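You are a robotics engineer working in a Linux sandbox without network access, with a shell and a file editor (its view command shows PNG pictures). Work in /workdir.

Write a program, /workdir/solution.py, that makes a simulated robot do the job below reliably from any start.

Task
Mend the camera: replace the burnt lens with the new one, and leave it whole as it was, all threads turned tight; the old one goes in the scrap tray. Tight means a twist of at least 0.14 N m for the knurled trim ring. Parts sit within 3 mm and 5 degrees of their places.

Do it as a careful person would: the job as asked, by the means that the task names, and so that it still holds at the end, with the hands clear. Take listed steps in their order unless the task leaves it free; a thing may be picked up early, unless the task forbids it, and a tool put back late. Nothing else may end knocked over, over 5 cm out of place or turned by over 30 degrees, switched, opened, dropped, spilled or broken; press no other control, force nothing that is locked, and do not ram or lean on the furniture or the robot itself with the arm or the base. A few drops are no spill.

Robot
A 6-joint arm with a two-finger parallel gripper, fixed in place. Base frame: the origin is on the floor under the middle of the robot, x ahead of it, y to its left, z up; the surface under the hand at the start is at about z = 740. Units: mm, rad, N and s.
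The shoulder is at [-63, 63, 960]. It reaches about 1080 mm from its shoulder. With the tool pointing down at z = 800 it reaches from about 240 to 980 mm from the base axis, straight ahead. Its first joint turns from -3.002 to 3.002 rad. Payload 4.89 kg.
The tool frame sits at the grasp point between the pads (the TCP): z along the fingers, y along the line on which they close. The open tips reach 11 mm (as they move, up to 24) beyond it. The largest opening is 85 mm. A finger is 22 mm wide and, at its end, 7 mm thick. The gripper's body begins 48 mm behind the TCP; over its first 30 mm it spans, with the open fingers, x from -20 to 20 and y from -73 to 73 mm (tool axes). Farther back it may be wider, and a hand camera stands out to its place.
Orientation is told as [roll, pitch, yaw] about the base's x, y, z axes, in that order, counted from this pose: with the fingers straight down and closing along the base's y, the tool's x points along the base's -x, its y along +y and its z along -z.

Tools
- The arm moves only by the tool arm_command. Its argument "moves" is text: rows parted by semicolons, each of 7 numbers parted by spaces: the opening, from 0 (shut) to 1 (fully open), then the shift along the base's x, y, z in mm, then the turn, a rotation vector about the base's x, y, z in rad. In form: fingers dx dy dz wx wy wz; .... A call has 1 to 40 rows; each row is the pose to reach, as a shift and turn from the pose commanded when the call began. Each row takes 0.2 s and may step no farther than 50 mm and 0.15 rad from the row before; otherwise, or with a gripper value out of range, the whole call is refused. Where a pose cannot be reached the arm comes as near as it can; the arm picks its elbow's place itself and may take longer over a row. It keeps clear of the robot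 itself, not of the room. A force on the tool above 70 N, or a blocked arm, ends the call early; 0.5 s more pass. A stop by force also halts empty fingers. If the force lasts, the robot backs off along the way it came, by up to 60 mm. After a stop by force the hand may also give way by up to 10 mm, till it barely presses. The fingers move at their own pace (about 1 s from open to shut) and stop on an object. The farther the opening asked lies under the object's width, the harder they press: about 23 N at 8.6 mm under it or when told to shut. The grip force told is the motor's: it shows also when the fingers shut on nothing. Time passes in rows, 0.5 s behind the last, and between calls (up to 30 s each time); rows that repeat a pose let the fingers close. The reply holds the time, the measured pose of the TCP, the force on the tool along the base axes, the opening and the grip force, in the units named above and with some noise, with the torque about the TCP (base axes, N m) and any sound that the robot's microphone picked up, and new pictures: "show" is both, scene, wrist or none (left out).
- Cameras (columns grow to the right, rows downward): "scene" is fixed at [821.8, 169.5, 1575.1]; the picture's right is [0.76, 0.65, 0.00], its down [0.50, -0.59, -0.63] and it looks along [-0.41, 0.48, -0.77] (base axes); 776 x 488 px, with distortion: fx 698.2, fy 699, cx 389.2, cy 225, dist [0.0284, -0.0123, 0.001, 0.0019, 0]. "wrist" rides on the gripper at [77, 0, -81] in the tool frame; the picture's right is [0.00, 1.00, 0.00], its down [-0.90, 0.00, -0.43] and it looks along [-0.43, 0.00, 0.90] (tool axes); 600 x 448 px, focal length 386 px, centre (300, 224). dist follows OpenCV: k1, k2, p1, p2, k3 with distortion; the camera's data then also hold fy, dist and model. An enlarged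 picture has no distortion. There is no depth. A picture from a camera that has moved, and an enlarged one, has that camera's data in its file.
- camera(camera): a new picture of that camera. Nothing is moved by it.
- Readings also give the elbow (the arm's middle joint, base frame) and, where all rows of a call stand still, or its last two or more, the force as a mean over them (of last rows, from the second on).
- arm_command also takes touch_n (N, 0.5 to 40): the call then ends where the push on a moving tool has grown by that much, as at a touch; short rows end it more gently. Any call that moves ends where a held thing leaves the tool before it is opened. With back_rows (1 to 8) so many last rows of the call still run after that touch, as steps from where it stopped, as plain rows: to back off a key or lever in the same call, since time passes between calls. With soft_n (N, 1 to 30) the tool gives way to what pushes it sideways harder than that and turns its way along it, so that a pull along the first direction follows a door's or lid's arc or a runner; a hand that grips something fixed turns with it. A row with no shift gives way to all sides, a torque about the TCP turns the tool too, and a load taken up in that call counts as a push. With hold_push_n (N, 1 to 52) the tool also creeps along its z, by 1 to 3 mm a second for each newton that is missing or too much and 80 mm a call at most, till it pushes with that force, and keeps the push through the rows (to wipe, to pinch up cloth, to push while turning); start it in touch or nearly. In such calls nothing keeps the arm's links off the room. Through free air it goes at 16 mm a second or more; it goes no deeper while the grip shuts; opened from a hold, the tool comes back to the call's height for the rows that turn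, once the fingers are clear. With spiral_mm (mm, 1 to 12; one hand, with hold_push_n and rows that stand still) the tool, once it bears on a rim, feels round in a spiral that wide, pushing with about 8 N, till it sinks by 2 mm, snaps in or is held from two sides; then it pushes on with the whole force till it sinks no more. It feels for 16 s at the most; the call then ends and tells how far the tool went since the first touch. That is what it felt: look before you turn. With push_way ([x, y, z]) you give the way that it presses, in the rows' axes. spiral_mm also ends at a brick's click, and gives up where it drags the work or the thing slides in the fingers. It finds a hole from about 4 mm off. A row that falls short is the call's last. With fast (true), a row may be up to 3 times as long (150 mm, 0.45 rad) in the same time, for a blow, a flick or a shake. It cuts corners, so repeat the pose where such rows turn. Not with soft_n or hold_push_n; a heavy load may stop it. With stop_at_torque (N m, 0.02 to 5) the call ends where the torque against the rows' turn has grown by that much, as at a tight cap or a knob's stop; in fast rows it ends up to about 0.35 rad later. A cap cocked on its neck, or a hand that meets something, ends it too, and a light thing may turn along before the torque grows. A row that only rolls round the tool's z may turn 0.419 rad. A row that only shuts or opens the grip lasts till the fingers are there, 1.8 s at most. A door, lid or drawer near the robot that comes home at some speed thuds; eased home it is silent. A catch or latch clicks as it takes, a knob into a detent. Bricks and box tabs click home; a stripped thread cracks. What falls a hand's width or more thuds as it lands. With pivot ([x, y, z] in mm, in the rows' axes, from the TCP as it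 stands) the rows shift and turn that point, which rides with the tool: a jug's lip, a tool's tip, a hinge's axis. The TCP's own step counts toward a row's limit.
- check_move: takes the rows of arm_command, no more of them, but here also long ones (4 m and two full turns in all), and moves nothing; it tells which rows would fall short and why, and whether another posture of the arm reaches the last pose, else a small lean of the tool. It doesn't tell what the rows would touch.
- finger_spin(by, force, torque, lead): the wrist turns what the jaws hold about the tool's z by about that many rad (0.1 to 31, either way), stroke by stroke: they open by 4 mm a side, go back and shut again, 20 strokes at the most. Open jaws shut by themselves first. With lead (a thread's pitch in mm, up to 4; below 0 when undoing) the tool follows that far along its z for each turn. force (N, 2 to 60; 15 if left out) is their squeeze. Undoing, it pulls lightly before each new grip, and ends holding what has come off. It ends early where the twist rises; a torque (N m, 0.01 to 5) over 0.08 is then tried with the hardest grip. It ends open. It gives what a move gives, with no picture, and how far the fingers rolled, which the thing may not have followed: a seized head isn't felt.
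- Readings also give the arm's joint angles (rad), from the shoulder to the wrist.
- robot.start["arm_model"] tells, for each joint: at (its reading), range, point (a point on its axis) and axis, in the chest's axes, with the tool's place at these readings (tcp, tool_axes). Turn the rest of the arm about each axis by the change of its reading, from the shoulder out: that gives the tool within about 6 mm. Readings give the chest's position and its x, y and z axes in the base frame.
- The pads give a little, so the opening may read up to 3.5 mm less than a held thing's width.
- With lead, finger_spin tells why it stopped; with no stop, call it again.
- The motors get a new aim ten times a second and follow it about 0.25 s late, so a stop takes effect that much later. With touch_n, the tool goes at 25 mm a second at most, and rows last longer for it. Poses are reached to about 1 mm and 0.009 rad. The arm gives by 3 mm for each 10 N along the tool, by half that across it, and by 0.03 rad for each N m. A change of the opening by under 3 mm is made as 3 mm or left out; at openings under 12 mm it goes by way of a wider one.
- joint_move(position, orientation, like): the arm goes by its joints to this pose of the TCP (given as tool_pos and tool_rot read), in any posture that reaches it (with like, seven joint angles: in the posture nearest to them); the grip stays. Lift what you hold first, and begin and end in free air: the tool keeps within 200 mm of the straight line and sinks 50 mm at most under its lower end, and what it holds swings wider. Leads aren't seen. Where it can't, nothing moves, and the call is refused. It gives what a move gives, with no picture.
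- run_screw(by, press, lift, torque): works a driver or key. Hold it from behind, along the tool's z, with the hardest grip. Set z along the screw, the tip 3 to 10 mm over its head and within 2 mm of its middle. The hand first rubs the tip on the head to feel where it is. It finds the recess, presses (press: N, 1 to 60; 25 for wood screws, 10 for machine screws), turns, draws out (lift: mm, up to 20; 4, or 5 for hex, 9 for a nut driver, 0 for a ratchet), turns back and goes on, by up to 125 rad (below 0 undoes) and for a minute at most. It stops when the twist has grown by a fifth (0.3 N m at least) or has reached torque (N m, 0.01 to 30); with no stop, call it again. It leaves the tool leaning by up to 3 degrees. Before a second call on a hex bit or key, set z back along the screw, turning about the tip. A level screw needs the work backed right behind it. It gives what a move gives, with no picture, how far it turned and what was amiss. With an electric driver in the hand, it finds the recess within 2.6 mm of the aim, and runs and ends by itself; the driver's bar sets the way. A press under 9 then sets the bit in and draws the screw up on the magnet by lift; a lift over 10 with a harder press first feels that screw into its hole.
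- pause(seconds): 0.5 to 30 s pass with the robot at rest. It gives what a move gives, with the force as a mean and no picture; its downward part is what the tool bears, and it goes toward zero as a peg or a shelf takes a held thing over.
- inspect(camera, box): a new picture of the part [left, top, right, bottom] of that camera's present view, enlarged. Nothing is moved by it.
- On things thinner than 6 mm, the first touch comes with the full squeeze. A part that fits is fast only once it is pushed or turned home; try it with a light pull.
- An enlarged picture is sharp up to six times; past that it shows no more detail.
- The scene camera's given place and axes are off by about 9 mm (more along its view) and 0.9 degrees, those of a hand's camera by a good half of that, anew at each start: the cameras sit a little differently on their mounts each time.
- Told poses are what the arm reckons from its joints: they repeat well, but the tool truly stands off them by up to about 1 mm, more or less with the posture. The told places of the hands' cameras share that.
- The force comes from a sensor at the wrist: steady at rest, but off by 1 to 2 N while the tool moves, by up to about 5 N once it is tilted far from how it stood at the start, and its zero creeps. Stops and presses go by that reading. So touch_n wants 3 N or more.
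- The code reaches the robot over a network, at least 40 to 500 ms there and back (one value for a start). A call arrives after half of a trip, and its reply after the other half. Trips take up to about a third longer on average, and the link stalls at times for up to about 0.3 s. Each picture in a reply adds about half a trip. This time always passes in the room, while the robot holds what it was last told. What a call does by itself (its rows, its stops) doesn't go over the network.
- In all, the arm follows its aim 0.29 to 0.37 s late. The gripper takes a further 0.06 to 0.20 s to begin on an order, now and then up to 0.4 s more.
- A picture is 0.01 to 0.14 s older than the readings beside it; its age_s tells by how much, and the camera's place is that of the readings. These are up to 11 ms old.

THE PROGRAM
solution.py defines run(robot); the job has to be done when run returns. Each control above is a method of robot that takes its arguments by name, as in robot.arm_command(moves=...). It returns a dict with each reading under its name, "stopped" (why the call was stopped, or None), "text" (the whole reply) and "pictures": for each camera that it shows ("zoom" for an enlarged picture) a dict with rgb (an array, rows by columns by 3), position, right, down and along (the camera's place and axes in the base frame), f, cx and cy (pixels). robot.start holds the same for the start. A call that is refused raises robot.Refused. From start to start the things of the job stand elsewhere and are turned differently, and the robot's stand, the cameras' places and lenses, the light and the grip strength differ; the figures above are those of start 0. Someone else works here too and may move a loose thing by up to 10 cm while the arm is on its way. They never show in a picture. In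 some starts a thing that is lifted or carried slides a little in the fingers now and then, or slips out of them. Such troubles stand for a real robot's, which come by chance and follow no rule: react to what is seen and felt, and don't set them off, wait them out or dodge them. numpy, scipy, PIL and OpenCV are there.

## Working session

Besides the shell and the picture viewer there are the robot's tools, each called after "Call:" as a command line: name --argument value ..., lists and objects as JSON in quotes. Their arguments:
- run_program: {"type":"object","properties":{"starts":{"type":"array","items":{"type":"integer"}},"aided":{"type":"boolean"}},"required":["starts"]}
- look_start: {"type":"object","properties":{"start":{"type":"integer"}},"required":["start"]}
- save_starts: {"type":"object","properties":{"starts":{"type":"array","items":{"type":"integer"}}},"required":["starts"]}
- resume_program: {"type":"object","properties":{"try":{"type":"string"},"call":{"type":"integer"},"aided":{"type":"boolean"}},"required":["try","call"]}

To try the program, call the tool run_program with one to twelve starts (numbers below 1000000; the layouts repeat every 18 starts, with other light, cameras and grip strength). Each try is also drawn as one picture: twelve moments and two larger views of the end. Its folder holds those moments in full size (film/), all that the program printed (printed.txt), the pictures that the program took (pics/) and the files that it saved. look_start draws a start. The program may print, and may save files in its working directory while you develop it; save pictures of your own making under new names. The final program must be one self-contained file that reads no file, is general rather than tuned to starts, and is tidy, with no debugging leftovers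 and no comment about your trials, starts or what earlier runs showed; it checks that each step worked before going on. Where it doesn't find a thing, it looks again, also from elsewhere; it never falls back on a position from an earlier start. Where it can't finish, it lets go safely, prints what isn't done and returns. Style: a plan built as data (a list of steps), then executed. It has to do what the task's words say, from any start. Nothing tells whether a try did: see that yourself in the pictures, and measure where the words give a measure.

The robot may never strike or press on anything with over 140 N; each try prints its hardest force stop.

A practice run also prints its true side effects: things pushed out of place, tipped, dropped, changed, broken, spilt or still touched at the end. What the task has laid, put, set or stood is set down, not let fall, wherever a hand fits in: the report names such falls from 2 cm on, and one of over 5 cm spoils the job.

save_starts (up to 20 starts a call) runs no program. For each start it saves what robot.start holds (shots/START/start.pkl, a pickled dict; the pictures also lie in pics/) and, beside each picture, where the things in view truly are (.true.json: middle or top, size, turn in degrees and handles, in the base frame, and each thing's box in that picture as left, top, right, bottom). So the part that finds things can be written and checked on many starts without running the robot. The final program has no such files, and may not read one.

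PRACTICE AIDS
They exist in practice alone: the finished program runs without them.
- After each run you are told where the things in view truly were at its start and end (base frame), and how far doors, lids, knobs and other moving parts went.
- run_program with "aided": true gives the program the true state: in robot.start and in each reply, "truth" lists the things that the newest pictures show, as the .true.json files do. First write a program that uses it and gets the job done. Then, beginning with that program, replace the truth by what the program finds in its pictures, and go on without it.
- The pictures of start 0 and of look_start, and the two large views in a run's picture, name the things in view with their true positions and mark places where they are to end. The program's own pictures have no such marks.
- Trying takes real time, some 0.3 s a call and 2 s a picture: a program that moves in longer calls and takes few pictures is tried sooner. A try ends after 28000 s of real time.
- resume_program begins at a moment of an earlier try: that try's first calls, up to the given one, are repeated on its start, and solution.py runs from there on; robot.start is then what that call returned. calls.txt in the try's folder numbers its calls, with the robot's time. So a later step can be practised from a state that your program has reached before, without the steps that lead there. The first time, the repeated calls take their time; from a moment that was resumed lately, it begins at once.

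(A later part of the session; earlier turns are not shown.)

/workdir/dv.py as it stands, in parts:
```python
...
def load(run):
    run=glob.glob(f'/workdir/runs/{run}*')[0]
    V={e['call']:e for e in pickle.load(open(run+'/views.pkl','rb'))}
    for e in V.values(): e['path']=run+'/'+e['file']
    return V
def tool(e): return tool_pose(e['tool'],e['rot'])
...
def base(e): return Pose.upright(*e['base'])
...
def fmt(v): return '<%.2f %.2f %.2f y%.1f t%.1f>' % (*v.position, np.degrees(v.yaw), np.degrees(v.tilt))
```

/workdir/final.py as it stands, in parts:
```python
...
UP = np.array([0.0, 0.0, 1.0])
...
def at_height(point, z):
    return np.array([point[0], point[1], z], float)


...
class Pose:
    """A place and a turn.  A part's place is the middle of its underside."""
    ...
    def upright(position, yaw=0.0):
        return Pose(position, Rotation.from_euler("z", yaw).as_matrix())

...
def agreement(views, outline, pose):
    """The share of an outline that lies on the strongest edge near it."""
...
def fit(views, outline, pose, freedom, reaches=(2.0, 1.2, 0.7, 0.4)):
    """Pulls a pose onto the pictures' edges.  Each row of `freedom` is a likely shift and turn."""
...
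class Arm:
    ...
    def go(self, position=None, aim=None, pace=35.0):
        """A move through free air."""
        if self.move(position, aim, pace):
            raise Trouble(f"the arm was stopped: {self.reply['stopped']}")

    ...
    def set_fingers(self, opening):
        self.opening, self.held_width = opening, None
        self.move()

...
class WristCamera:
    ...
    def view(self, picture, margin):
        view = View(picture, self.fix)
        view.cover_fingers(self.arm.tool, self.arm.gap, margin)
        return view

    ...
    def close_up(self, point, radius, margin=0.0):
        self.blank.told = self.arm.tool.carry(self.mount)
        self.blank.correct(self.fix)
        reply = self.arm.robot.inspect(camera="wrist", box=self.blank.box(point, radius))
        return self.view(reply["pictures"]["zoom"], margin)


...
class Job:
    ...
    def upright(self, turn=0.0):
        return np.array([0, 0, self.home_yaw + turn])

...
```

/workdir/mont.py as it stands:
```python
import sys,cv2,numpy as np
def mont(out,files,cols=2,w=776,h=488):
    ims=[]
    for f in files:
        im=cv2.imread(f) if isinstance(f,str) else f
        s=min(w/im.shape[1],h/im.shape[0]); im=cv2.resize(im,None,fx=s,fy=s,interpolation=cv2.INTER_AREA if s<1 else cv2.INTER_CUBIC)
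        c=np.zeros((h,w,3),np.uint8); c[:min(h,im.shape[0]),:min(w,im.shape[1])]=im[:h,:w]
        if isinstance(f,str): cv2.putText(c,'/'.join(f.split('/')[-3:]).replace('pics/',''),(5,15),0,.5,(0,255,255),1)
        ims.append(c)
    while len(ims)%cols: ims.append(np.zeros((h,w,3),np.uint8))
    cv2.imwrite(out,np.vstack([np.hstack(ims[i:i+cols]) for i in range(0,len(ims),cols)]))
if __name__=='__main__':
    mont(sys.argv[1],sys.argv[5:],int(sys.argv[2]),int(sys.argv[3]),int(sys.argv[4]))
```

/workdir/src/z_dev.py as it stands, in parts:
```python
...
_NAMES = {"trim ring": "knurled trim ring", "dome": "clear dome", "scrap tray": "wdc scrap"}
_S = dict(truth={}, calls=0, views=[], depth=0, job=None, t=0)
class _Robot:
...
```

Call:
run_program --starts '[3,7,10,2]' --aided true

```text
start 3: the program ran to its end; ended at 665 s after 343 calls; force stops 0; side effects: none; picture: runs/013_start3/film.png
truly, at the start (base frame, mm): new lens middle [723.0, 554.0, 752.0], turned -93.0 degrees; lamp ring middle [660.0, 660.0, 776.0], turned 0.0 degrees; clear dome middle [660.0, 660.0, 792.0], turned 0.0 degrees; knurled trim ring middle [660.0, 660.0, 774.0], turned 0.0 degrees; burnt lens middle [660.0, 660.0, 778.0], turned 0.0 degrees; wdc scrap top [567.0, 510.0, 744.0], turned -9.0 degrees
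truly, at the end (base frame, mm): new lens middle [660.0, 660.0, 778.0], turned -90.0 degrees; lamp ring middle [660.0, 659.0, 776.0], turned 0.0 degrees; clear dome middle [660.0, 659.0, 792.0], turned 0.0 degrees; knurled trim ring middle [660.0, 660.0, 774.0], turned 0.0 degrees; burnt lens middle [567.0, 511.0, 756.0], turned 0.0 degrees; wdc scrap top [567.0, 510.0, 744.0], turned -9.0 degrees; scrap tray middle [567.0, 510.0, 753.0], turned -9.0 degrees; keypad board middle [310.0, 590.0, 764.0], turned 0.0 degrees; switch plate middle [310.0, 670.0, 756.0], turned 0.0 degrees; plate holder middle [310.0, 670.0, 747.0], turned 0.0 degrees; camera parts holder middle [845.0, 680.0, 743.0], turned 0.0 degrees; volume knob middle [310.0, 745.0, 753.0], turned 0.0 degrees; leaflet middle [727.0, 933.0, 873.0], turned 3.0 degrees
) gap 13.9 <659.4 660.6 789.0 y0 t0.3>  TRUE [659.0, 660.0] foot 790.0 yaw -90.0 tilt 0
   check_mounted@199 new lens (<660.3 660.5 764.9 y0 t1.0> 0.87)  TRUE [660.0, 659.0] foot 766.0 yaw -90.0 tilt 0
== put the lamp ring back @199 t=388 cpu=18
   examine@204 lamp ring (<552.2 753.3 739.2 y30 t0.0> 0.90)  TRUE [552.0, 753.0] foot 740.0 yaw 45.0 tilt 0
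   grip@215 lamp ring [ 2.000e-02 -1.200e-01  2.458e+01] pitch 0.2 roll -0.1 q (0.93, 0.93) gap 36.8 <552.5 753.2 753.4 y30 t0.2>  TRUE [553.0, 753.0] foot 754.0 yaw 45.0 tilt 0
   grip@218 lamp ring [-0.32  0.12 24.51] pitch 0.2 roll -0.2 q (0.81, 0.81) gap 36.8 <660.7 660.4 800.2 y-15 t0.4>  TRUE [660.0, 660.0] foot 801.0 yaw 0.0 tilt 0
   check_mounted@233 lamp ring (<660.0 659.8 771.0 y-15 t0.4> 0.66)  TRUE [660.0, 659.0] foot 772.0 yaw 0.0 tilt 0
== put the dome back @233 t=440 cpu=19
   examine@238 dome (<714.7 466.2 739.3 y-0 t0.0> 0.77)  TRUE [715.0, 466.0] foot 740.0 yaw 0.0 tilt 0
   grip@256 dome [ 0.21  0.12 29.35] pitch -0.0 roll 0.1 q (0.81, 0.81) gap 45.1 <714.0 466.7 753.2 y-0 t0.1>  TRUE [714.0, 466.0] foot 754.0 yaw 0.0 tilt 0
   grip@259 dome [ 0.2   0.16 29.12] pitch 0.0 roll -0.2 q (0.53, 0.46) gap 45.1 <660.0 659.5 798.8 y-0 t0.2>  TRUE [660.0, 659.0] foot 800.0 yaw 0.0 tilt 0
   check_mounted@273 dome (<659.4 659.5 773.3 y-0 t3.9> 0.55)  TRUE [660.0, 659.0] foot 772.0 yaw 0.0 tilt 0
== put the trim ring back @273 t=502 cpu=19
   examine@278 trim ring (<504.3 666.6 739.8 y-143 t0.0> 0.93)  TRUE [504.0, 666.0] foot 740.0 yaw 15.0 tilt 0
   grip@294 trim ring [-0.5   0.09 21.06] pitch -0.1 roll -0.0 q (0.88, 0.88) gap 58.8 <503.9 666.8 754.2 y-143 t0.1>  TRUE [504.0, 666.0] foot 754.0 yaw 15.0 tilt 0
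   grip@297 trim ring [-4.000e-01  1.000e-02  2.082e+01] pitch -0.2 roll 0.0 q (0.91, 0.91) gap 58.8 <660.7 659.9 825.2 y-157 t0.2>  TRUE [661.0, 660.0] foot 825.0 yaw 0.0 tilt 0
   stop@316 stopped in row 5: the force on the tool changed by as much a [659.8, 659.7, 790.5] [-0.5, -0.3, 0.2] 58.8
   check_mounted@319 trim ring (<659.9 660.3 769.0 y-157 t0.1> 0.85)  TRUE [660.0, 660.0] foot 770.0 yaw 0.0 tilt 0
== turn the trim ring tight @319 t=570 cpu=21
   spin {'by': 20, 'force': 20, 'lead': 1.5, 'torque': 0.35} the twist at the wrist rose to the torque asked for [659.8, 659.8, 788.4] [0.005, -0.007, 0.38] 12.654 72.8
   check_mounted@340 trim ring (<660.1 660.1 766.2 y4 t0.1> 0.82)  TRUE [660.0, 660.0] foot 767.0 yaw 0.0 tilt 0
== take the hand away @340 t=661 cpu=21
The camera is mended.

start 7: the program ran to its end; ended at 212 s after 94 calls; force stops 0; side effects: wdc ring is still touched; picture: runs/013_start7/film.png
truly, at the start (base frame, mm): new lens middle [500.0, 754.0, 752.0], turned 169.0 degrees; lamp ring middle [510.0, 660.0, 776.0], turned 0.0 degrees; clear dome middle [510.0, 660.0, 792.0], turned 0.0 degrees; knurled trim ring middle [510.0, 660.0, 774.0], turned 0.0 degrees; burnt lens middle [510.0, 660.0, 778.0], turned 0.0 degrees; wdc scrap top [340.0, 710.0, 744.0], turned 0.0 degrees; keypad board middle [160.0, 590.0, 764.0], turned 0.0 degrees; switch plate middle [160.0, 670.0, 756.0], turned 0.0 degrees; plate holder middle [160.0, 670.0, 747.0], turned 0.0 degrees; scrap tray middle [340.0, 710.0, 753.0], turned 0.0 degrees; volume knob middle [160.0, 745.0, 753.0], turned 0.0 degrees; keypad case middle [-20.0, 650.0, 750.0], turned 0.0 degrees
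truly, at the end (base frame, mm): new lens middle [500.0, 754.0, 752.0], turned 169.0 degrees; lamp ring middle [510.0, 660.0, 776.0], turned 0.0 degrees; clear dome middle [510.0, 660.0, 792.0], turned 0.0 degrees; knurled trim ring middle [509.0, 534.0, 772.0], turned -4.0 degrees; burnt lens middle [510.0, 660.0, 778.0], turned 0.0 degrees; wdc scrap top [340.0, 710.0, 744.0], turned 0.0 degrees; camera parts holder middle [695.0, 680.0, 743.0], turned 0.0 degrees; scrap tray middle [340.0, 710.0, 753.0], turned 0.0 degrees; keypad board middle [160.0, 590.0, 764.0], turned 0.0 degrees; leaflet middle [553.0, 914.0, 873.0], turned 0.0 degrees; plate holder middle [160.0, 670.0, 747.0], turned 0.0 degrees; volume knob middle [160.0, 745.0, 753.0], turned 0.0 degrees
660.0, 782.0] 139.0 0 call 56
   spin {'by': -25, 'force': 30, 'lead': -1.5} it has come off its thread and is still held [510.4, 659.9, 796.3] [-0.014, 0.002, -2.93] -15.01 58.5
   grip@59 trim ring [-3.000e-02  2.000e-02  2.169e+01] pitch 0.2 roll -0.9 q (0.9, 0.9) gap 58.5 <510.2 659.9 813.5 y-1 t0.1>  TRUE [510.0, 660.0] foot 813.0 yaw 139.0 tilt 0
== lay the trim ring aside @59 t=158 cpu=15
   free_spot@63 trim ring [510.08, 533.81, 739.76]  TRUE [511.0, 534.0] foot 831.0 yaw -4.0 tilt 1
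   grip@64 trim ring [-0.11 -0.2  14.85] pitch 0.9 roll -0.3 q (0.3, 0.88) gap 57.5 <510.6 534.2 831.3 y-143 t1.0>  TRUE [511.0, 535.0] foot 831.0 yaw -4.0 tilt 1
   stop@66 stopped in row 31: the force on the tool changed by as much  [510.3, 533.4, 759.9] [0.0, -0.3, 0.1] 57.5
Trouble: the trim ring has not come to stand
== lay the trim ring aside @67 t=176 cpu=15
   free_spot@71 trim ring [510.08, 533.81, 739.76]  TRUE [511.0, 534.0] foot 784.0 yaw -4.0 tilt 1
   grip@72 trim ring [-0.14 -0.91 15.01] pitch 0.9 roll -0.3 q (0.92, 0.92) gap 57.5 <510.9 532.9 784.7 y-143 t0.9>  TRUE [511.0, 534.0] foot 784.0 yaw -4.0 tilt 1
   stop@75 stopped in row 3: the force on the tool changed by as much a [509.4, 534.7, 760.0] [0.0, -0.2, 0.4] 57.5
Trouble: the trim ring has not come to stand
== lay the trim ring aside @76 t=188 cpu=16
   free_spot@80 trim ring [510.08, 533.81, 739.76]  TRUE [511.0, 535.0] foot 784.0 yaw -4.0 tilt 1
   grip@81 trim ring [-0.2  -0.38 15.02] pitch 0.9 roll -0.2 q (0.92, 0.92) gap 57.5 <511.0 534.6 785.0 y-143 t0.9>  TRUE [511.0, 535.0] foot 784.0 yaw -4.0 tilt 1
   stop@84 stopped in row 4: the force on the tool changed by as much a [509.3, 534.0, 759.9] [-0.2, 0.2, 0.8] 57.5
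Trouble: the trim ring has not come to stand
== lay the trim ring aside @85 t=200 cpu=17
   free_spot@89 trim ring [510.08, 533.81, 739.76]  TRUE [511.0, 534.0] foot 784.0 yaw -4.0 tilt 1
   grip@90 trim ring [ 0.18 -0.56 15.02] pitch 0.9 roll -0.2 q (0.9, 0.9) gap 57.5 <511.0 533.6 784.4 y-143 t0.9>  TRUE [511.0, 534.0] foot 784.0 yaw -4.0 tilt 1
   stop@93 stopped in row 5: the force on the tool changed by as much a [509.1, 534.3, 759.7] [0.8, 0.2, 0.3] 57.5
Trouble: the trim ring has not come to stand
Not done: lay the trim ring aside; lay the dome aside; lay the lamp ring aside; put the burnt lens in the scrap tray; measure the empty socket; put the new lens in; put the lamp ring back; put the dome back; put the trim ring back; turn the trim ring tight; take the hand away

start 10: the program ran to its end; ended at 729 s after 354 calls; force stops 0; side effects: none; picture: runs/013_start10/film.png
truly, at the start (base frame, mm): new lens middle [564.0, 591.0, 752.0], turned 56.0 degrees; lamp ring middle [610.0, 660.0, 776.0], turned 0.0 degrees; clear dome middle [610.0, 660.0, 792.0], turned 0.0 degrees; knurled trim ring middle [610.0, 660.0, 774.0], turned 0.0 degrees; burnt lens middle [610.0, 660.0, 778.0], turned 0.0 degrees; wdc scrap top [444.0, 588.0, 744.0], turned -91.0 degrees; keypad board middle [260.0, 590.0, 764.0], turned 0.0 degrees; switch plate middle [260.0, 670.0, 756.0], turned 0.0 degrees; plate holder middle [260.0, 670.0, 747.0], turned 0.0 degrees; keypad case middle [80.0, 650.0, 750.0], turned 0.0 degrees; scrap tray middle [444.0, 588.0, 753.0], turned -91.0 degrees; volume knob middle [260.0, 745.0, 753.0], turned 0.0 degrees
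truly, at the end (base frame, mm): new lens middle [610.0, 660.0, 778.0], turned 0.0 degrees; lamp ring middle [610.0, 660.0, 776.0], turned 0.0 degrees; clear dome middle [610.0, 660.0, 792.0], turned -5.0 degrees; knurled trim ring middle [610.0, 660.0, 774.0], turned -1.0 degrees; burnt lens middle [444.0, 588.0, 756.0], turned 0.0 degrees; wdc scrap top [444.0, 588.0, 744.0], turned -91.0 degrees; scrap tray middle [444.0, 588.0, 753.0], turned -91.0 degrees; keypad board middle [260.0, 590.0, 764.0], turned 0.0 degrees; switch plate middle [260.0, 670.0, 756.0], turned 0.0 degrees; plate holder middle [260.0, 670.0, 747.0], turned 0.0 degrees; camera parts holder middle [795.0, 680.0, 743.0], turned 0.0 degrees; leaflet middle [656.0, 925.0, 873.0], turned 1.0 degrees
t0.0> 0.06)  TRUE [550.0, 438.0] foot 740.0 yaw 2.0 tilt 0
   examine@208 lamp ring (<549.6 437.8 739.6 y17 t0.0> 0.88)  TRUE [550.0, 438.0] foot 740.0 yaw 2.0 tilt 0
   examine@211 lamp ring (<549.7 437.9 739.5 y17 t0.0> 0.89)  TRUE [550.0, 438.0] foot 740.0 yaw 2.0 tilt 0
   grip@224 lamp ring [-0.39  0.57 23.82] pitch 0.4 roll 0.1 q (0.91, 0.9) gap 36.9 <549.1 438.7 753.9 y18 t0.3>  TRUE [549.0, 438.0] foot 755.0 yaw 2.0 tilt 0
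   grip@227 lamp ring [-0.15  0.19 24.15] pitch 0.5 roll -0.0 q (0.81, 0.81) gap 36.9 <608.9 659.8 800.8 y15 t0.4>  TRUE [609.0, 659.0] foot 802.0 yaw 0.0 tilt 0
   check_mounted@246 lamp ring (<609.1 660.6 771.3 y15 t0.5> 0.65)  TRUE [610.0, 660.0] foot 772.0 yaw 0.0 tilt 0
== put the dome back @246 t=491 cpu=19
   examine@251 dome (<474.0 738.6 739.7 y15 t0.0> 0.71)  TRUE [475.0, 738.0] foot 740.0 yaw 14.0 tilt 0
   grip@268 dome [ 0.47  0.54 28.2 ] pitch 0.2 roll 0.1 q (0.74, 0.75) gap 45.6 <473.5 738.3 754.6 y15 t0.3>  TRUE [474.0, 738.0] foot 755.0 yaw 14.0 tilt 0
   grip@271 dome [ 0.34  0.67 28.06] pitch 0.7 roll -0.2 q (0.57, 0.56) gap 45.6 <609.5 661.2 799.9 y1 t0.7>  TRUE [610.0, 661.0] foot 800.0 yaw -5.0 tilt 0
   stop@286 stopped in row 6: the force on the tool changed by as much a [610.1, 660.2, 800.1] [0.6, 0.7, 1.2] 45.6
   check_mounted@289 dome (<609.2 660.2 772.6 y1 t0.9> 0.46)  TRUE [611.0, 660.0] foot 772.0 yaw -5.0 tilt 0
== put the trim ring back @289 t=563 cpu=20
   examine@294 trim ring (<648.6 534.6 739.8 y-140 t0.0> 0.90)  TRUE [649.0, 534.0] foot 740.0 yaw 0.0 tilt 0
   grip@310 trim ring [ 1.04  0.4  20.99] pitch -0.1 roll 0.2 q (0.88, 0.88) gap 58.8 <647.7 535.2 753.9 y-140 t0.1>  TRUE [648.0, 535.0] foot 754.0 yaw 0.0 tilt 0
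   grip@313 trim ring [ 0.97  0.19 20.97] pitch -0.1 roll 0.1 q (0.89, 0.89) gap 58.8 <609.3 660.5 824.8 y-139 t0.4>  TRUE [610.0, 660.0] foot 825.0 yaw 0.0 tilt 0
   stop@331 stopped in row 4: the force on the tool changed by as much a [609.8, 660.8, 794.6] [0.4, 0.9, 1.4] 58.8
   check_mounted@334 trim ring (<609.2 660.1 769.7 y-141 t0.1> 0.88)  TRUE [610.0, 660.0] foot 770.0 yaw -1.0 tilt 0
== turn the trim ring tight @334 t=637 cpu=21
   spin {'by': 20, 'force': 20, 'lead': 1.5, 'torque': 0.35} the twist at the wrist rose to the torque asked for [609.9, 660.2, 787.3] [-0.002, 0.005, 0.548] 12.654 73.5
   check_mounted@351 trim ring (<609.1 660.2 766.5 y3 t0.1> 0.85)  TRUE [610.0, 660.0] foot 767.0 yaw -1.0 tilt 0
== take the hand away @351 t=724 cpu=22
The camera is mended.

start 2: the program ran to its end; ended at 751 s after 426 calls; force stops 0; side effects: none; picture: runs/013_start2/film.png
truly, at the start (base frame, mm): new lens middle [490.0, 611.0, 752.0], turned -134.0 degrees; lamp ring middle [510.0, 710.0, 776.0], turned 0.0 degrees; clear dome middle [510.0, 710.0, 792.0], turned 0.0 degrees; knurled trim ring middle [510.0, 710.0, 774.0], turned 0.0 degrees; burnt lens middle [510.0, 710.0, 778.0], turned 0.0 degrees; wdc scrap top [373.0, 632.0, 744.0], turned 163.0 degrees; scrap tray middle [373.0, 632.0, 753.0], turned 163.0 degrees
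truly, at the end (base frame, mm): new lens middle [510.0, 710.0, 778.0], turned -90.0 degrees; lamp ring middle [510.0, 709.0, 776.0], turned 0.0 degrees; clear dome middle [510.0, 710.0, 792.0], turned 1.0 degrees; knurled trim ring middle [510.0, 710.0, 774.0], turned -1.0 degrees; burnt lens middle [372.0, 632.0, 756.0], turned 0.0 degrees; wdc scrap top [373.0, 632.0, 744.0], turned 163.0 degrees; scrap tray middle [373.0, 632.0, 753.0], turned 163.0 degrees; keypad board middle [160.0, 640.0, 764.0], turned 0.0 degrees; camera parts holder middle [695.0, 730.0, 743.0], turned 0.0 degrees; switch plate middle [160.0, 720.0, 756.0], turned 0.0 degrees; plate holder middle [160.0, 720.0, 747.0], turned 0.0 degrees; volume knob middle [160.0, 795.0, 753.0], turned 0.0 degrees; leaflet middle [569.0, 976.0, 873.0], turned -1.0 degrees
 tilt 0
   grip@289 dome [ 7.300e-01 -1.000e-02  2.738e+01] pitch 0.3 roll -0.5 q (0.42, 0.42) gap 44.4 <510.6 709.8 801.1 y0 t0.6>  TRUE [510.0, 710.0] foot 800.0 yaw -1.0 tilt 0
   stop@303 stopped in row 5: the force on the tool changed by as much a [511.5, 709.9, 808.6] [0.2, 0.1, 0.0] 44.4
   grip@305 dome [ 0.9  -0.22 27.73] pitch 0.5 roll -0.7 q (0.41, 0.41) gap 44.4 <511.1 709.3 785.4 y0 t0.9>  TRUE [511.0, 710.0] foot 784.0 yaw -1.0 tilt 0
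   stop@318 stopped in row 4: the force on the tool changed by as much a [512.0, 710.9, 808.5] [0.3, -0.3, -0.6] 44.4
   grip@320 dome [ 0.9  -0.22 27.73] pitch 0.5 roll -0.7 q (0.38, 0.38) gap 44.4 <511.3 710.0 786.1 y0 t0.9>  TRUE [511.0, 711.0] foot 785.0 yaw -1.0 tilt 0
   stop@333 stopped in row 4: the force on the tool changed by as much a [511.9, 711.6, 808.7] [-0.5, -0.6, 0.0] 44.4
   grip@335 dome [ 0.9  -0.22 27.73] pitch 0.5 roll -0.7 q (0.39, 0.39) gap 44.4 <511.7 711.1 786.1 y0 t0.9>  TRUE [511.0, 711.0] foot 785.0 yaw -1.0 tilt 0
   stop@348 stopped in row 4: the force on the tool changed by as much a [510.6, 711.5, 808.7] [0.0, 0.3, -0.2] 44.4
   grip@350 dome [ 0.43  0.17 28.33] pitch -0.1 roll -0.8 q (0.42, 0.41) gap 44.4 <510.5 711.6 785.0 y0 t0.6>  TRUE [510.0, 712.0] foot 784.0 yaw -1.0 tilt 0
   check_mounted@367 dome (<509.9 708.7 773.0 y0 t0.2> 0.48)  TRUE [509.0, 709.0] foot 772.0 yaw 1.0 tilt 0
== put the trim ring back @367 t=605 cpu=25
   examine@372 trim ring (<573.3 557.1 740.7 y-141 t0.0> 0.92)  TRUE [573.0, 557.0] foot 740.0 yaw -1.0 tilt 0
   grip@383 trim ring [-0.37 -0.04 20.35] pitch -0.2 roll -0.1 q (0.89, 0.89) gap 58.0 <573.4 557.3 756.2 y-141 t0.0>  TRUE [573.0, 557.0] foot 755.0 yaw -1.0 tilt 0
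   grip@386 trim ring [-0.56 -0.25 20.37] pitch -0.3 roll -0.2 q (0.92, 0.92) gap 58.0 <511.4 709.8 826.2 y-140 t0.2>  TRUE [511.0, 710.0] foot 825.0 yaw 0.0 tilt 0
   stop@404 stopped in row 6: the force on the tool changed by as much a [510.2, 710.3, 795.7] [-0.6, -0.1, -0.3] 58.0
   check_mounted@407 trim ring (<510.8 710.0 770.4 y-139 t0.1> 0.81)  TRUE [510.0, 710.0] foot 770.0 yaw 0.0 tilt 0
== turn the trim ring tight @407 t=664 cpu=26
   spin {'by': 20, 'force': 20, 'lead': 1.5, 'torque': 0.35} the twist at the wrist rose to the torque asked for [510.1, 709.9, 788.9] [-0.011, -0.009, 0.585] 12.898 72.4
   check_mounted@423 trim ring (<510.7 709.8 767.7 y3 t0.2> 0.82)  TRUE [510.0, 710.0] foot 767.0 yaw -1.0 tilt 0
== take the hand away @423 t=747 cpu=26
The camera is mended.
```

```bash
cd /workdir && cat > lg.sh <<'E'
#!/bin/sh
for r in "$@"; do for d in /workdir/runs/$r*; do echo "#### $d"; sed 's/stopped in row [0-9]*: the force on the tool changed by as much a\?/touch/' $d/printed.txt | cut -c1-190; done; done
E
chmod +x lg.sh; ./lg.sh 013_start10 | head -48; ./lg.sh 013_start2 013_start3 013_start7| grep -E '####|cal |Trouble|MOVED|note|tray|check_mounted'
```

```text
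#### /workdir/runs/013_start10
== find the camera @0 t=0 cpu=0
== calibrate the wrist camera @5 t=9 cpu=6
   cal [ 1.7700e-01 -2.2420e+00 -1.3382e+01  4.0000e-03 -7.0000e-03  0.0000e+00] <609.1 660.3 740.0 y1 t0.0> [0.77 0.65 0.7  0.64 0.65 0.71]
== find the tray, the new lens and free room @17 t=34 cpu=7
   examine@22 scrap tray (<443.8 587.8 740.6 y90 t0.1> 0.77)  TRUE [444.0, 588.0] foot 0 yaw -91.0 tilt None
   examine@23 new lens (<563.4 591.1 740.0 y56 t0.0> 0.91)  TRUE [564.0, 591.0] foot 740.0 yaw 56.0 tilt 0
== feel the height of the bench @32 t=54 cpu=12
   free_spot@36 new lens [639.13, 546.3, 740.0]  TRUE [564.0, 591.0] foot 740.0 yaw 56.0 tilt 0
   stop@38 touch [639.0, 546.5, 763.4] [0.3, 0.4, 1.3] 30.3
== unscrew the trim ring @39 t=70 cpu=12
   check_mounted@43 trim ring (<609.0 660.0 766.8 y5 t0.3> 0.85)  TRUE [610.0, 660.0] foot 767.0 yaw 0.0 tilt 0
   MOVED knurled trim ring [610.0, 660.0, 774.0] -> [610.0, 660.0, 782.0] 140.0 0 call 50
   spin {'by': -25, 'force': 30, 'lead': -1.5} it has come off its thread and is still held [610.2, 660.2, 796.1] [-0.007, -0.009, -3.016] -15.01 58.8
   grip@53 trim ring [ 0.42  0.13 21.6 ] pitch -0.4 roll -0.4 q (0.89, 0.89) gap 58.8 <610.4 659.9 814.1 y0 t0.2>  TRUE [610.0, 660.0] foot 814.0 yaw 140.0 tilt 0
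== lay the trim ring aside @53 t=161 cpu=13
   free_spot@57 trim ring [648.13, 534.3, 739.66]  TRUE [649.0, 534.0] foot 824.0 yaw 0.0 tilt 1
   grip@58 trim ring [ 0.9   0.8  21.65] pitch -0.6 roll -0.4 q (0.91, 0.91) gap 58.8 <647.6 534.2 824.7 y-139 t0.8>  TRUE [649.0, 534.0] foot 824.0 yaw 0.0 tilt 1
   stop@61 touch [649.4, 534.5, 761.9] [-0.2, -0.5, 1.2] 58.8
   examine@64 trim ring (<648.4 534.4 739.7 y-140 t0.0> 0.89)  TRUE [649.0, 534.0] foot 740.0 yaw 0.0 tilt 0
== lay the dome aside @64 t=185 cpu=14
   check_mounted@68 dome (<608.7 660.3 772.3 y1 t0.7> 0.50)  TRUE [610.0, 660.0] foot 772.0 yaw 0.0 tilt 0
   grip@86 dome [-0.35  0.   28.54] pitch 0.0 roll 0.0 q (0.38, 0.38) gap 45.9 <609.0 661.3 785.6 y1 t0.0>  TRUE [610.0, 661.0] foot 786.0 yaw -1.0 tilt 0
   free_spot@90 dome [474.13, 738.3, 739.66]  TRUE [475.0, 739.0] foot 800.0 yaw -1.0 tilt 0
   grip@91 dome [ 0.13  0.53 27.53] pitch 0.0 roll 0.2 q (0.69, 0.69) gap 45.9 <473.8 738.9 800.9 y1 t0.2>  TRUE [475.0, 739.0] foot 800.0 yaw -1.0 tilt 0
   stop@94 touch [474.3, 737.7, 768.0] [0.2, 0.2, 1.3] 45.9
   examine@97 dome (<473.6 738.3 739.7 y15 t0.0> 0.73)  TRUE [475.0, 738.0] foot 740.0 yaw 14.0 tilt 0
== lay the lamp ring aside @97 t=242 cpu=14
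   check_mounted@101 lamp ring (<609.0 660.7 771.6 y15 t0.4> 0.67)  TRUE [610.0, 660.0] foot 772.0 yaw 0.0 tilt 0
   grip@112 lamp ring [ 0.66  0.75 24.55] pitch 0.6 roll 0.0 q (0.76, 0.76) gap 37.2 <608.4 660.5 792.9 y15 t0.6>  TRUE [609.0, 660.0] foot 794.0 yaw 0.0 tilt 0
   free_spot@116 lamp ring [561.13, 495.3, 739.66]  TRUE [561.0, 495.0] foot 801.0 yaw 0.0 tilt 0
   grip@117 lamp ring [ 0.32  1.08 24.56] pitch 0.5 roll 0.1 q (0.93, 0.93) gap 37.2 <559.7 496.1 800.5 y15 t0.6>  TRUE [561.0, 495.0] foot 801.0 yaw 0.0 tilt 0
   stop@120 touch [562.1, 494.6, 763.5] [0.4, 0.2, 1.6] 37.2
   examine@123 lamp ring (<561.1 494.6 739.6 y15 t0.0> 0.86)  TRUE [562.0, 494.0] foot 740.0 yaw 0.0 tilt 0
== put the burnt lens in the scrap tray @123 t=286 cpu=15
   check_mounted@127 burnt lens (<609.4 660.9 765.8 y-0 t1.0> 0.76)  TRUE [610.0, 660.0] foot 766.0 yaw 0.0 tilt 0
   grip@144 burnt lens [ 0.23  0.79 33.08] pitch -0.2 roll 0.3 q (0.75, 0.69) gap 14.1 <609.0 660.9 775.6 y0 t0.2>  TRUE [610.0, 660.0] foot 776.0 yaw 0.0 tilt 0
   examine@148 scrap tray (<444.0 588.7 739.4 y90 t0.0> 0.79)  TRUE [444.0, 588.0] foot 0 yaw -91.0 tilt None
   grip@150 burnt lens [-0.3   0.62 33.17] pitch 0.6 roll 0.2 q (0.48, 0.49) gap 14.1 <443.6 589.7 775.8 y0 t0.6>  TRUE [444.0, 589.0] foot 776.0 yaw 0.0 tilt 0
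   stop@153 touch [444.3, 588.1, 776.4] [0.2, 0.4, 1.3] 14.1
== measure the empty socket @155 t=340 cpu=16
   cal [-4.2400e-01 -2.0730e+00 -1.2904e+01  5.0000e-03 -5.0000e-03  2.0000e-03] <609.1 660.4 739.7 y0 t0.0> [0.78 0.78 0.53 0.59 0.6  0.66 0.81 0.82 0.85 0.81]
== put the new lens in @167 t=364 cpu=17
   examine@172 new lens (<563.3 591.2 739.7 y56 t0.0> 0.90)  TRUE [564.0, 591.0] foot 740.0 yaw 56.0 tilt 0
   grip@181 new lens [-0.38  0.32 34.18] pitch -0.2 roll 0.2 q (0.82, 0.82) gap 14.1 <562.8 591.6 754.0 y56 t0.4>  TRUE [563.0, 591.0] foot 755.0 yaw 56.0 tilt 0
   grip@184 new lens [ 0.17  0.25 33.9 ] pitch 0.0 roll 0.2 q (0.79, 0.79) gap 14.1 <608.5 660.8 781.8 y1 t0.3>  TRUE [609.0, 660.0] foot 782.0 yaw 0.0 tilt 0
   check_mounted@198 new lens (<609.5 660.6 765.7 y0 t1.0> 0.84)  TRUE [610.0, 660.0] foot 766.0 yaw 0.0 tilt 0
== put the lamp ring back @198 t=415 cpu=17
#### /workdir/runs/013_start2
   cal [-2.337e+00  5.590e+00  6.883e+00 -7.000e-03  4.000e-03 -2.000e-03] <511.1 710.0 740.0 y0 t0.0> [0.76 0.75 0.85 0.71 0.8  0.69]
== find the tray, the new lens and free room @17 t=34 cpu=10
   examine@22 scrap tray (<374.3 632.5 740.7 y163 t0.1> 0.84)  TRUE [373.0, 632.0] foot 0 yaw 163.0 tilt None
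   MOVED new lens [490.0, 611.0, 752.0] -> [441.0, 532.0, 752.0] -130.0 0 call 35
   check_mounted@43 trim ring (<511.0 709.7 767.6 y4 t0.2> 0.78)  TRUE [510.0, 710.0] foot 767.0 yaw 0.0 tilt 0
   MOVED knurled trim ring [510.0, 710.0, 774.0] -> [510.0, 710.0, 782.0] 148.0 0 call 53
   check_mounted@71 dome (<510.9 709.8 773.1 y0 t0.7> 0.49)  TRUE [510.0, 710.0] foot 772.0 yaw 0.0 tilt 0
   check_mounted@104 lamp ring (<511.3 710.3 772.2 y-15 t0.8> 0.68)  TRUE [510.0, 710.0] foot 772.0 yaw 0.0 tilt 0
== put the burnt lens in the scrap tray @133 t=273 cpu=18
   check_mounted@137 burnt lens (<511.3 710.1 767.4 y0 t1.2> 0.82)  TRUE [510.0, 710.0] foot 766.0 yaw 0.0 tilt 0
   examine@154 scrap tray (<373.8 632.3 741.5 y163 t0.0> 0.81)  TRUE [373.0, 632.0] foot 0 yaw 163.0 tilt None
   cal [-1.818e+00  6.171e+00  6.337e+00 -6.000e-03  3.000e-03 -4.000e-03] <511.0 710.1 740.7 y0 t0.0> [0.73 0.65 0.86 0.55 0.8  0.68 0.8  0.89 0.89 0.83]
   check_mounted@225 new lens (<511.0 710.0 767.0 y90 t1.0> 0.83)  TRUE [510.0, 709.0] foot 766.0 yaw -90.0 tilt 0
   check_mounted@266 lamp ring (<511.0 709.8 772.2 y-14 t0.7> 0.66)  TRUE [510.0, 709.0] foot 772.0 yaw 0.0 tilt 0
   check_mounted@367 dome (<509.9 708.7 773.0 y0 t0.2> 0.48)  TRUE [509.0, 709.0] foot 772.0 yaw 1.0 tilt 0
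   check_mounted@407 trim ring (<510.8 710.0 770.4 y-139 t0.1> 0.81)  TRUE [510.0, 710.0] foot 770.0 yaw 0.0 tilt 0
   check_mounted@423 trim ring (<510.7 709.8 767.7 y3 t0.2> 0.82)  TRUE [510.0, 710.0] foot 767.0 yaw -1.0 tilt 0
#### /workdir/runs/013_start3
   cal [ 9.205e+00 -6.000e-02 -7.264e+00  2.000e-03 -1.000e-02  2.000e-03] <660.1 660.4 740.0 y-0 t0.0> [0.82 0.89 0.69 0.71 0.84 0.69]
== find the tray, the new lens and free room @17 t=32 cpu=8
   examine@22 scrap tray (<567.8 510.8 740.1 y171 t0.0> 0.69)  TRUE [567.0, 510.0] foot 0 yaw -9.0 tilt None
   check_mounted@43 trim ring (<659.8 659.9 766.3 y5 t0.0> 0.82)  TRUE [660.0, 660.0] foot 767.0 yaw 0.0 tilt 0
   MOVED knurled trim ring [660.0, 660.0, 774.0] -> [660.0, 660.0, 782.0] 150.0 0 call 48
   check_mounted@66 dome (<659.8 660.4 772.6 y-0 t3.1> 0.54)  TRUE [660.0, 660.0] foot 772.0 yaw 0.0 tilt 0
   check_mounted@99 lamp ring (<659.8 660.7 771.2 y-15 t0.3> 0.66)  TRUE [660.0, 660.0] foot 772.0 yaw 0.0 tilt 0
== put the burnt lens in the scrap tray @125 t=272 cpu=16
   check_mounted@129 burnt lens (<660.7 660.5 765.6 y-1 t1.0> 0.81)  TRUE [660.0, 660.0] foot 766.0 yaw 0.0 tilt 0
   examine@145 scrap tray (<567.6 511.3 739.2 y171 t0.0> 0.51)  TRUE [567.0, 510.0] foot 0 yaw -9.0 tilt None
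   cal [ 9.382e+00 -1.440e-01 -6.615e+00  2.000e-03 -1.100e-02  2.000e-03] <660.2 660.4 739.4 y0 t0.0> [0.83 0.91 0.73 0.67 0.78 0.63 0.74 0.91 0.91 0.84]
   check_mounted@199 new lens (<660.3 660.5 764.9 y0 t1.0> 0.87)  TRUE [660.0, 659.0] foot 766.0 yaw -90.0 tilt 0
   check_mounted@233 lamp ring (<660.0 659.8 771.0 y-15 t0.4> 0.66)  TRUE [660.0, 659.0] foot 772.0 yaw 0.0 tilt 0
   check_mounted@273 dome (<659.4 659.5 773.3 y-0 t3.9> 0.55)  TRUE [660.0, 659.0] foot 772.0 yaw 0.0 tilt 0
   check_mounted@319 trim ring (<659.9 660.3 769.0 y-157 t0.1> 0.85)  TRUE [660.0, 660.0] foot 770.0 yaw 0.0 tilt 0
   check_mounted@340 trim ring (<660.1 660.1 766.2 y4 t0.1> 0.82)  TRUE [660.0, 660.0] foot 767.0 yaw 0.0 tilt 0
#### /workdir/runs/013_start7
   cal [ 8.490e-01  2.099e+00 -5.850e+00 -3.000e-03  0.000e+00 -6.000e-03] <510.1 659.8 740.0 y-0 t0.0> [0.82 0.7  0.86 0.61 0.65 0.54]
== find the tray, the new lens and free room @17 t=32 cpu=9
   examine@22 scrap tray (<340.2 710.4 740.5 y-0 t0.0> 0.78)  TRUE [340.0, 710.0] foot 0 yaw 0.0 tilt None
   check_mounted@43 trim ring (<510.2 659.7 766.7 y4 t0.1> 0.85)  TRUE [510.0, 660.0] foot 767.0 yaw 0.0 tilt 0
   MOVED knurled trim ring [510.0, 660.0, 774.0] -> [510.0, 660.0, 782.0] 139.0 0 call 56
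Trouble: the trim ring has not come to stand
Trouble: the trim ring has not come to stand
Trouble: the trim ring has not come to stand
Trouble: the trim ring has not come to stand
Not done: lay the trim ring aside; lay the dome aside; lay the lamp ring aside; put the burnt lens in the scrap tray; measure the empty socket; put the new lens in; put the lamp ring back; p
```

```bash
cd /workdir && grep -h "== put the new lens" runs/012_start14/printed.txt runs/013_start3/printed.txt runs/013_start2/printed.txt; cat > exp9.py <<'E'
def run(robot):
    r=_Robot(robot);job=Job(r);arm=job.arm
    r.camera(camera='scene');T=_S['truth']
    c=np.array([*T['camera parts holder']['centre'][:2],0])-[185,20,-740] if 'camera parts holder' in T else None
    arm.set_fingers(85);arm.go(arm.position+50*UP);r.camera(camera='scene');r.camera(camera='wrist')
    c=at_height(arm.position,740);job.base=Pose.upright(c);job.home_yaw=np.arctan2(c[1],c[0])
    for part in (job.lamp,job.dome,job.trim,job.new_lens):
        t=T[_NAMES.get(part.name,part.name)];p=at_height(t['centre'],740)
        arm.go(at_height(arm.position,830));arm.go(at_height(p,830),job.upright(-np.pi*.9));arm.set_fingers(part.opening+4)
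        arm.go(p+(part.grip_height+2)*UP)
        for k,turn in enumerate((-np.pi*.9,-np.pi*.4,np.pi*.1,np.pi*.6)):
            arm.go(aim=job.upright(turn));job.camera.close_up(p+part.height/2*UP,part.radius+22);_S['views'][-1]['what']=part.name
        arm.go(p+(part.height+32)*UP)
        for turn in (np.pi*.6,-np.pi*.4):
            arm.go(aim=job.upright(turn));job.camera.close_up(p+part.height/2*UP,part.radius+22);_S['views'][-1]['what']=part.name
    pickle.dump(_S['views'], open('views.pkl', 'wb'))
E
cat final.py src/z_dev.py exp9.py > solution.py
python3 - <<'E'
from dv import *
for run in ('012','013_start3','013_start2','013_start10'):
    V=load(run);K=list(V);last=V[K[-1]];fix=np.array(last['fix']);B=base(last)
    print(run,fix.round(3),fmt(B))
    cal=[k for k in K if V[k]['margin'] in(6,8)]
    for k in cal:
        e=V[k];v=view(e,fix);o=partial(base_outline,closed=k<20)
        p,q=fit([v],o,B,np.diag([3,3,3,.002,.002,.1]),(1,.6,.5));d=p.position-B.position
        print('  ',k,np.round(e['tool']-B.position),e['rot'],'shift',d.round(2),'tool axes',(d@tool(e).turn).round(2),round(np.degrees(p.yaw-B.yaw),2),round(agreement([v],o,B),2),round(q,2))
E
```

```text
== put the new lens in @161 t=331 cpu=21
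== put the new lens in @164 t=336 cpu=17
== put the new lens in @173 t=337 cpu=19
012 [-6.592e+00 -2.621e+00 -9.748e+00 -3.000e-03  1.100e-02  9.000e-03] <560.12 759.46 739.93 y-0.1 t0.0>
   5 [-63. -91. 190.] [0.002, 0.002, 0.928] shift [-0.5  -0.53  1.19] tool axes [ 0.72  0.09 -1.18] -0.07 0.79 0.83
   8 [-54.   8. 100.] [0.002, 0.0, 0.937] shift [-0.34 -0.07  0.44] tool axes [ 0.26  0.23 -0.44] -0.01 0.65 0.71
   10 [ 19. -44. 100.] [0.002, 0.0, 0.935] shift [ 0.07 -0.05 -0.02] tool axes [-0.   -0.08  0.02] 0.04 0.91 0.9
   12 [  0.   6. 100.] [0.0, -0.002, -0.629] shift [-0.13  0.04 -0.26] tool axes [ 0.13 -0.05  0.26] -0.72 0.59 0.65
   15 [ -1.   7. 100.] [0.0, 0.002, 2.511] shift [ 0.02 -0.16  0.05] tool axes [ 0.11  0.11 -0.05] -0.09 0.6 0.62
   17 [  1.   5. 100.] [0.0, 0.002, 0.941] shift [-0.05 -0.35 -0.03] tool axes [ 0.31 -0.16  0.03] 0.09 0.68 0.67
   154 [ 0. -0. 69.] [0.002, 0.002, -0.628] shift [ 0.03 -0.1  -0.26] tool axes [-0.09 -0.06  0.25] 0.28 0.78 0.76
   157 [-0.  0. 70.] [0.004, 0.002, 2.508] shift [-0.06 -0.05 -0.02] tool axes [-0.02  0.08  0.02] 0.05 0.77 0.79
   159 [ 1. -0. 90.] [0.002, 0.0, 0.939] shift [ 0.3  -0.06  0.1 ] tool axes [-0.13 -0.27 -0.1 ] 0.03 0.69 0.87
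   161 [ 0.  0. 61.] [0.002, 0.0, 0.941] shift [ 0.06  0.32 -0.22] tool axes [-0.29  0.14  0.22] 0.09 0.77 0.86
013_start3 [ 9.382e+00 -1.440e-01 -6.615e+00  2.000e-03 -1.100e-02  2.000e-03] <660.16 660.39 739.37 y0.1 t0.0>
   5 [-57. -75. 191.] [0.002, 0.003, 0.77] shift [-0.41 -0.46  0.91] tool axes [ 0.62 -0.04 -0.91] 0.02 0.83 0.88
   8 [-47.   9. 101.] [0.002, 0.003, 0.778] shift [-0.12  0.12  0.03] tool axes [-0.01  0.17 -0.03] 0.09 0.91 0.91
   10 [ 17. -55. 100.] [0.004, 0.003, 0.778] shift [ 0.04 -0.29  0.29] tool axes [ 0.18 -0.24 -0.29] 0.03 0.74 0.86
   12 [  6.  -2. 101.] [-0.002, 0.002, -0.793] shift [-0.05  0.17  0.2 ] tool axes [ 0.15  0.09 -0.2 ] 0.06 0.67 0.67
   15 [  6.  -2. 101.] [0.002, 0.002, 2.347] shift [-0.23 -0.05 -0.22] tool axes [-0.12  0.2   0.22] 0.03 0.78 0.86
   17 [  6.  -2. 100.] [0.002, 0.002, 0.78] shift [0.04 0.25 0.03] tool axes [-0.2   0.14 -0.03] 0.13 0.63 0.82
   157 [-0.  0. 71.] [-0.004, 0.002, -0.792] shift [ 0.05  0.23 -0.03] tool axes [0.13 0.2  0.03] 0.13 0.74 0.85
   160 [ 0. -0. 69.] [0.0, 0.0, 2.351] shift [-0.03  0.01  0.16] tool axes [-0.03  0.01 -0.16] 0.06 0.91 0.91
   162 [ 0. -0. 91.] [-0.002, -0.002, 0.784] shift [-0.05 -0.13 -0.02] tool axes [ 0.13 -0.06  0.02] 0.04 0.91 0.91
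   164 [-0.  0. 60.] [-0.002, 0.0, 0.784] shift [ 0.23  0.   -0.02] tool axes [-0.17 -0.16  0.02] 0.03 0.84 0.88
013_start2 [-1.818e+00  6.171e+00  6.337e+00 -6.000e-03  3.000e-03 -4.000e-03] <510.98 710.06 740.67 y0.1 t0.0>
   5 [-48. -63. 189.] [-0.004, 0.0, 0.953] shift [-0.17 -0.39  0.57] tool axes [ 0.42 -0.09 -0.57] -0.06 0.73 0.76
   8 [-61.  -6.  99.] [-0.004, 0.0, 0.951] shift [-0.03  0.4  -0.42] tool axes [-0.31  0.26  0.42] -0.17 0.64 0.89
   10 [ 13. -58.  99.] [-0.002, -0.002, 0.951] shift [-0.03 -0.17  0.18] tool axes [ 0.16 -0.08 -0.18] 0.07 0.85 0.85
   12 [-7. -7. 99.] [0.0, -0.002, -0.621] shift [ 0.42 -0.06 -0.23] tool axes [-0.37  0.19  0.23] -0.0 0.55 0.78
   15 [-7. -7. 99.] [0.0, -0.002, 2.522] shift [ 0.04 -0.12  0.01] tool axes [ 0.1   0.08 -0.01] 0.05 0.8 0.79
   17 [ -6.  -8. 100.] [0.0, -0.002, 0.951] shift [-0.02  0.17  0.18] tool axes [-0.12  0.12 -0.18] 0.05 0.68 0.77
   166 [ 0. -0. 70.] [-0.003, 0.0, -0.621] shift [ 0.14 -0.1  -0.29] tool axes [-0.17  0.    0.29] 0.16 0.8 0.85
   169 [-0.  0. 70.] [-0.004, 0.003, 2.519] shift [0.03 0.08 0.09] tool axes [-0.02 -0.08 -0.09] -0.11 0.89 0.88
   171 [ 1. -0. 90.] [-0.005, -0.002, 0.949] shift [-0.1  -0.07  0.03] tool axes [ 0.11  0.04 -0.03] -0.05 0.89 0.88
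   173 [-0.  0. 60.] [-0.005, -0.002, 0.949] shift [0.07 0.02 0.16] tool axes [-0.06 -0.05 -0.16] -0.02 0.83 0.85
013_start10 [-4.2400e-01 -2.0730e+00 -1.2904e+01  5.0000e-03 -5.0000e-03  2.0000e-03] <609.12 660.39 739.66 y0.2 t0.0>
   5 [-62. -60. 190.] [-0.004, -0.002, 0.831] shift [-0.49 -0.41  0.89] tool axes [ 0.64  0.08 -0.9 ] -0.04 0.78 0.81
   8 [-50.  16. 100.] [0.002, 0.0, 0.831] shift [-0.09  0.03  0.09] tool axes [ 0.03  0.08 -0.09] 0.02 0.78 0.8
   10 [ 17. -46. 101.] [0.003, 0.0, 0.829] shift [ 0.32 -0.29  0.21] tool axes [ 0.   -0.43 -0.21] -0.06 0.54 0.82
   12 [  4.   8. 100.] [-0.002, -0.002, -0.741] shift [-0.01 -0.04 -0.18] tool axes [-0.02 -0.04  0.18] -0.41 0.59 0.6
   15 [  4.   7. 100.] [0.0, -0.002, 2.4] shift [-0.08  0.08  0.02] tool axes [-0.11  0.   -0.02] 0.1 0.6 0.65
   17 [  4.   8. 100.] [0.0, -0.002, 0.831] shift [ 0.23 -0.06  0.09] tool axes [-0.11 -0.21 -0.09] 0.28 0.66 0.7
   160 [ 0.  0. 70.] [0.002, 0.0, -0.742] shift [ 0.01  0.01 -0.1 ] tool axes [-0.    0.01  0.1 ] 0.25 0.81 0.82
   163 [ 0.  0. 70.] [0.0, 0.0, 2.398] shift [-0.06 -0.23  0.1 ] tool axes [ 0.11  0.21 -0.1 ] 0.05 0.82 0.83
   165 [-1. -1. 91.] [-0.004, 0.0, 0.826] shift [-0.02 -0.02  0.07] tool axes [ 0.03 -0.   -0.07] -0.12 0.85 0.84
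   167 [ 0.  0. 60.] [-0.004, 0.0, 0.826] shift [ 0.15  0.05 -0.05] tool axes [-0.14 -0.07  0.05] -0.07 0.81 0.81
```

Call:
resume_program --try "012_start14" --call 161 --aided true

```text
start 14: the program crashed; ended at 332 s after 0 calls; force stops 0; side effects: none; picture: runs/014_start14/film.png
truly, at the start (base frame, mm): new lens middle [456.0, 645.0, 752.0], turned -51.0 degrees; lamp ring middle [560.0, 760.0, 776.0], turned 0.0 degrees; clear dome middle [560.0, 760.0, 792.0], turned 0.0 degrees; knurled trim ring middle [560.0, 760.0, 774.0], turned 0.0 degrees; burnt lens middle [560.0, 760.0, 778.0], turned 0.0 degrees; wdc scrap top [390.0, 810.0, 744.0], turned 0.0 degrees
truly, at the end (base frame, mm): new lens middle [456.0, 645.0, 752.0], turned -51.0 degrees; lamp ring middle [380.0, 687.0, 744.0], turned 0.0 degrees; knurled trim ring middle [557.0, 634.0, 747.0], turned -1.0 degrees; burnt lens middle [385.0, 817.0, 756.0], turned 0.0 degrees; wdc scrap top [390.0, 810.0, 744.0], turned 0.0 degrees; scrap tray middle [390.0, 810.0, 753.0], turned 0.0 degrees; camera parts holder middle [745.0, 780.0, 743.0], turned 0.0 degrees; leaflet middle [475.0, 1032.0, 873.0], turned 5.0 degrees; switch plate middle [210.0, 770.0, 756.0], turned 0.0 degrees; plate holder middle [210.0, 770.0, 747.0], turned 0.0 degrees; keypad board middle [210.0, 690.0, 764.0], turned 0.0 degrees; volume knob middle [210.0, 845.0, 753.0], turned 0.0 degrees
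Traceback (most recent call last):
  File "solution.py", line 1291, in run
    r=_Robot(robot);job=Job(r);arm=job.arm
                        ~~~^^^
  File "solution.py", line 1274, in _i
    def _i(self, robot): _init(self, robot); _S['job'] = self
                         ~~~~~^^^^^^^^^^^^^
  File "solution.py", line 737, in __init__
    self.camera = WristCamera(self.arm)
                  ~~~~~~~~~~~^^^^^^^^^^
  File "solution.py", line 588, in __init__
    self.blank = View(arm.robot.start["pictures"]["wrist"])
                      ~~~~~~~~~~~~~~~~~~~~~~~~~~~^^^^^^^^^
KeyError: 'wrist'
```

Call:
resume_program --try "013_start3" --call 164 --aided true

```text
start 3: the program crashed; ended at 337 s after 0 calls; force stops 0; side effects: none; picture: runs/015_start3/film.png
truly, at the start (base frame, mm): new lens middle [723.0, 554.0, 752.0], turned -93.0 degrees; lamp ring middle [660.0, 660.0, 776.0], turned 0.0 degrees; clear dome middle [660.0, 660.0, 792.0], turned 0.0 degrees; knurled trim ring middle [660.0, 660.0, 774.0], turned 0.0 degrees; burnt lens middle [660.0, 660.0, 778.0], turned 0.0 degrees; wdc scrap top [567.0, 510.0, 744.0], turned -9.0 degrees
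truly, at the end (base frame, mm): new lens middle [723.0, 554.0, 752.0], turned -93.0 degrees; lamp ring middle [552.0, 753.0, 744.0], turned 45.0 degrees; clear dome middle [715.0, 466.0, 760.0], turned 0.0 degrees; knurled trim ring middle [504.0, 666.0, 747.0], turned 15.0 degrees; burnt lens middle [567.0, 511.0, 756.0], turned 0.0 degrees; wdc scrap top [567.0, 510.0, 744.0], turned -9.0 degrees; scrap tray middle [567.0, 510.0, 753.0], turned -9.0 degrees; camera parts holder middle [845.0, 680.0, 743.0], turned 0.0 degrees; leaflet middle [727.0, 933.0, 873.0], turned 3.0 degrees; plate holder middle [310.0, 670.0, 747.0], turned 0.0 degrees
Traceback (most recent call last):
  File "solution.py", line 1291, in run
    r=_Robot(robot);job=Job(r);arm=job.arm
                        ~~~^^^
  File "solution.py", line 1274, in _i
    def _i(self, robot): _init(self, robot); _S['job'] = self
                         ~~~~~^^^^^^^^^^^^^
  File "solution.py", line 737, in __init__
    self.camera = WristCamera(self.arm)
                  ~~~~~~~~~~~^^^^^^^^^^
  File "solution.py", line 588, in __init__
    self.blank = View(arm.robot.start["pictures"]["wrist"])
                      ~~~~~~~~~~~~~~~~~~~~~~~~~~~^^^^^^^^^
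KeyError: 'wrist'
```

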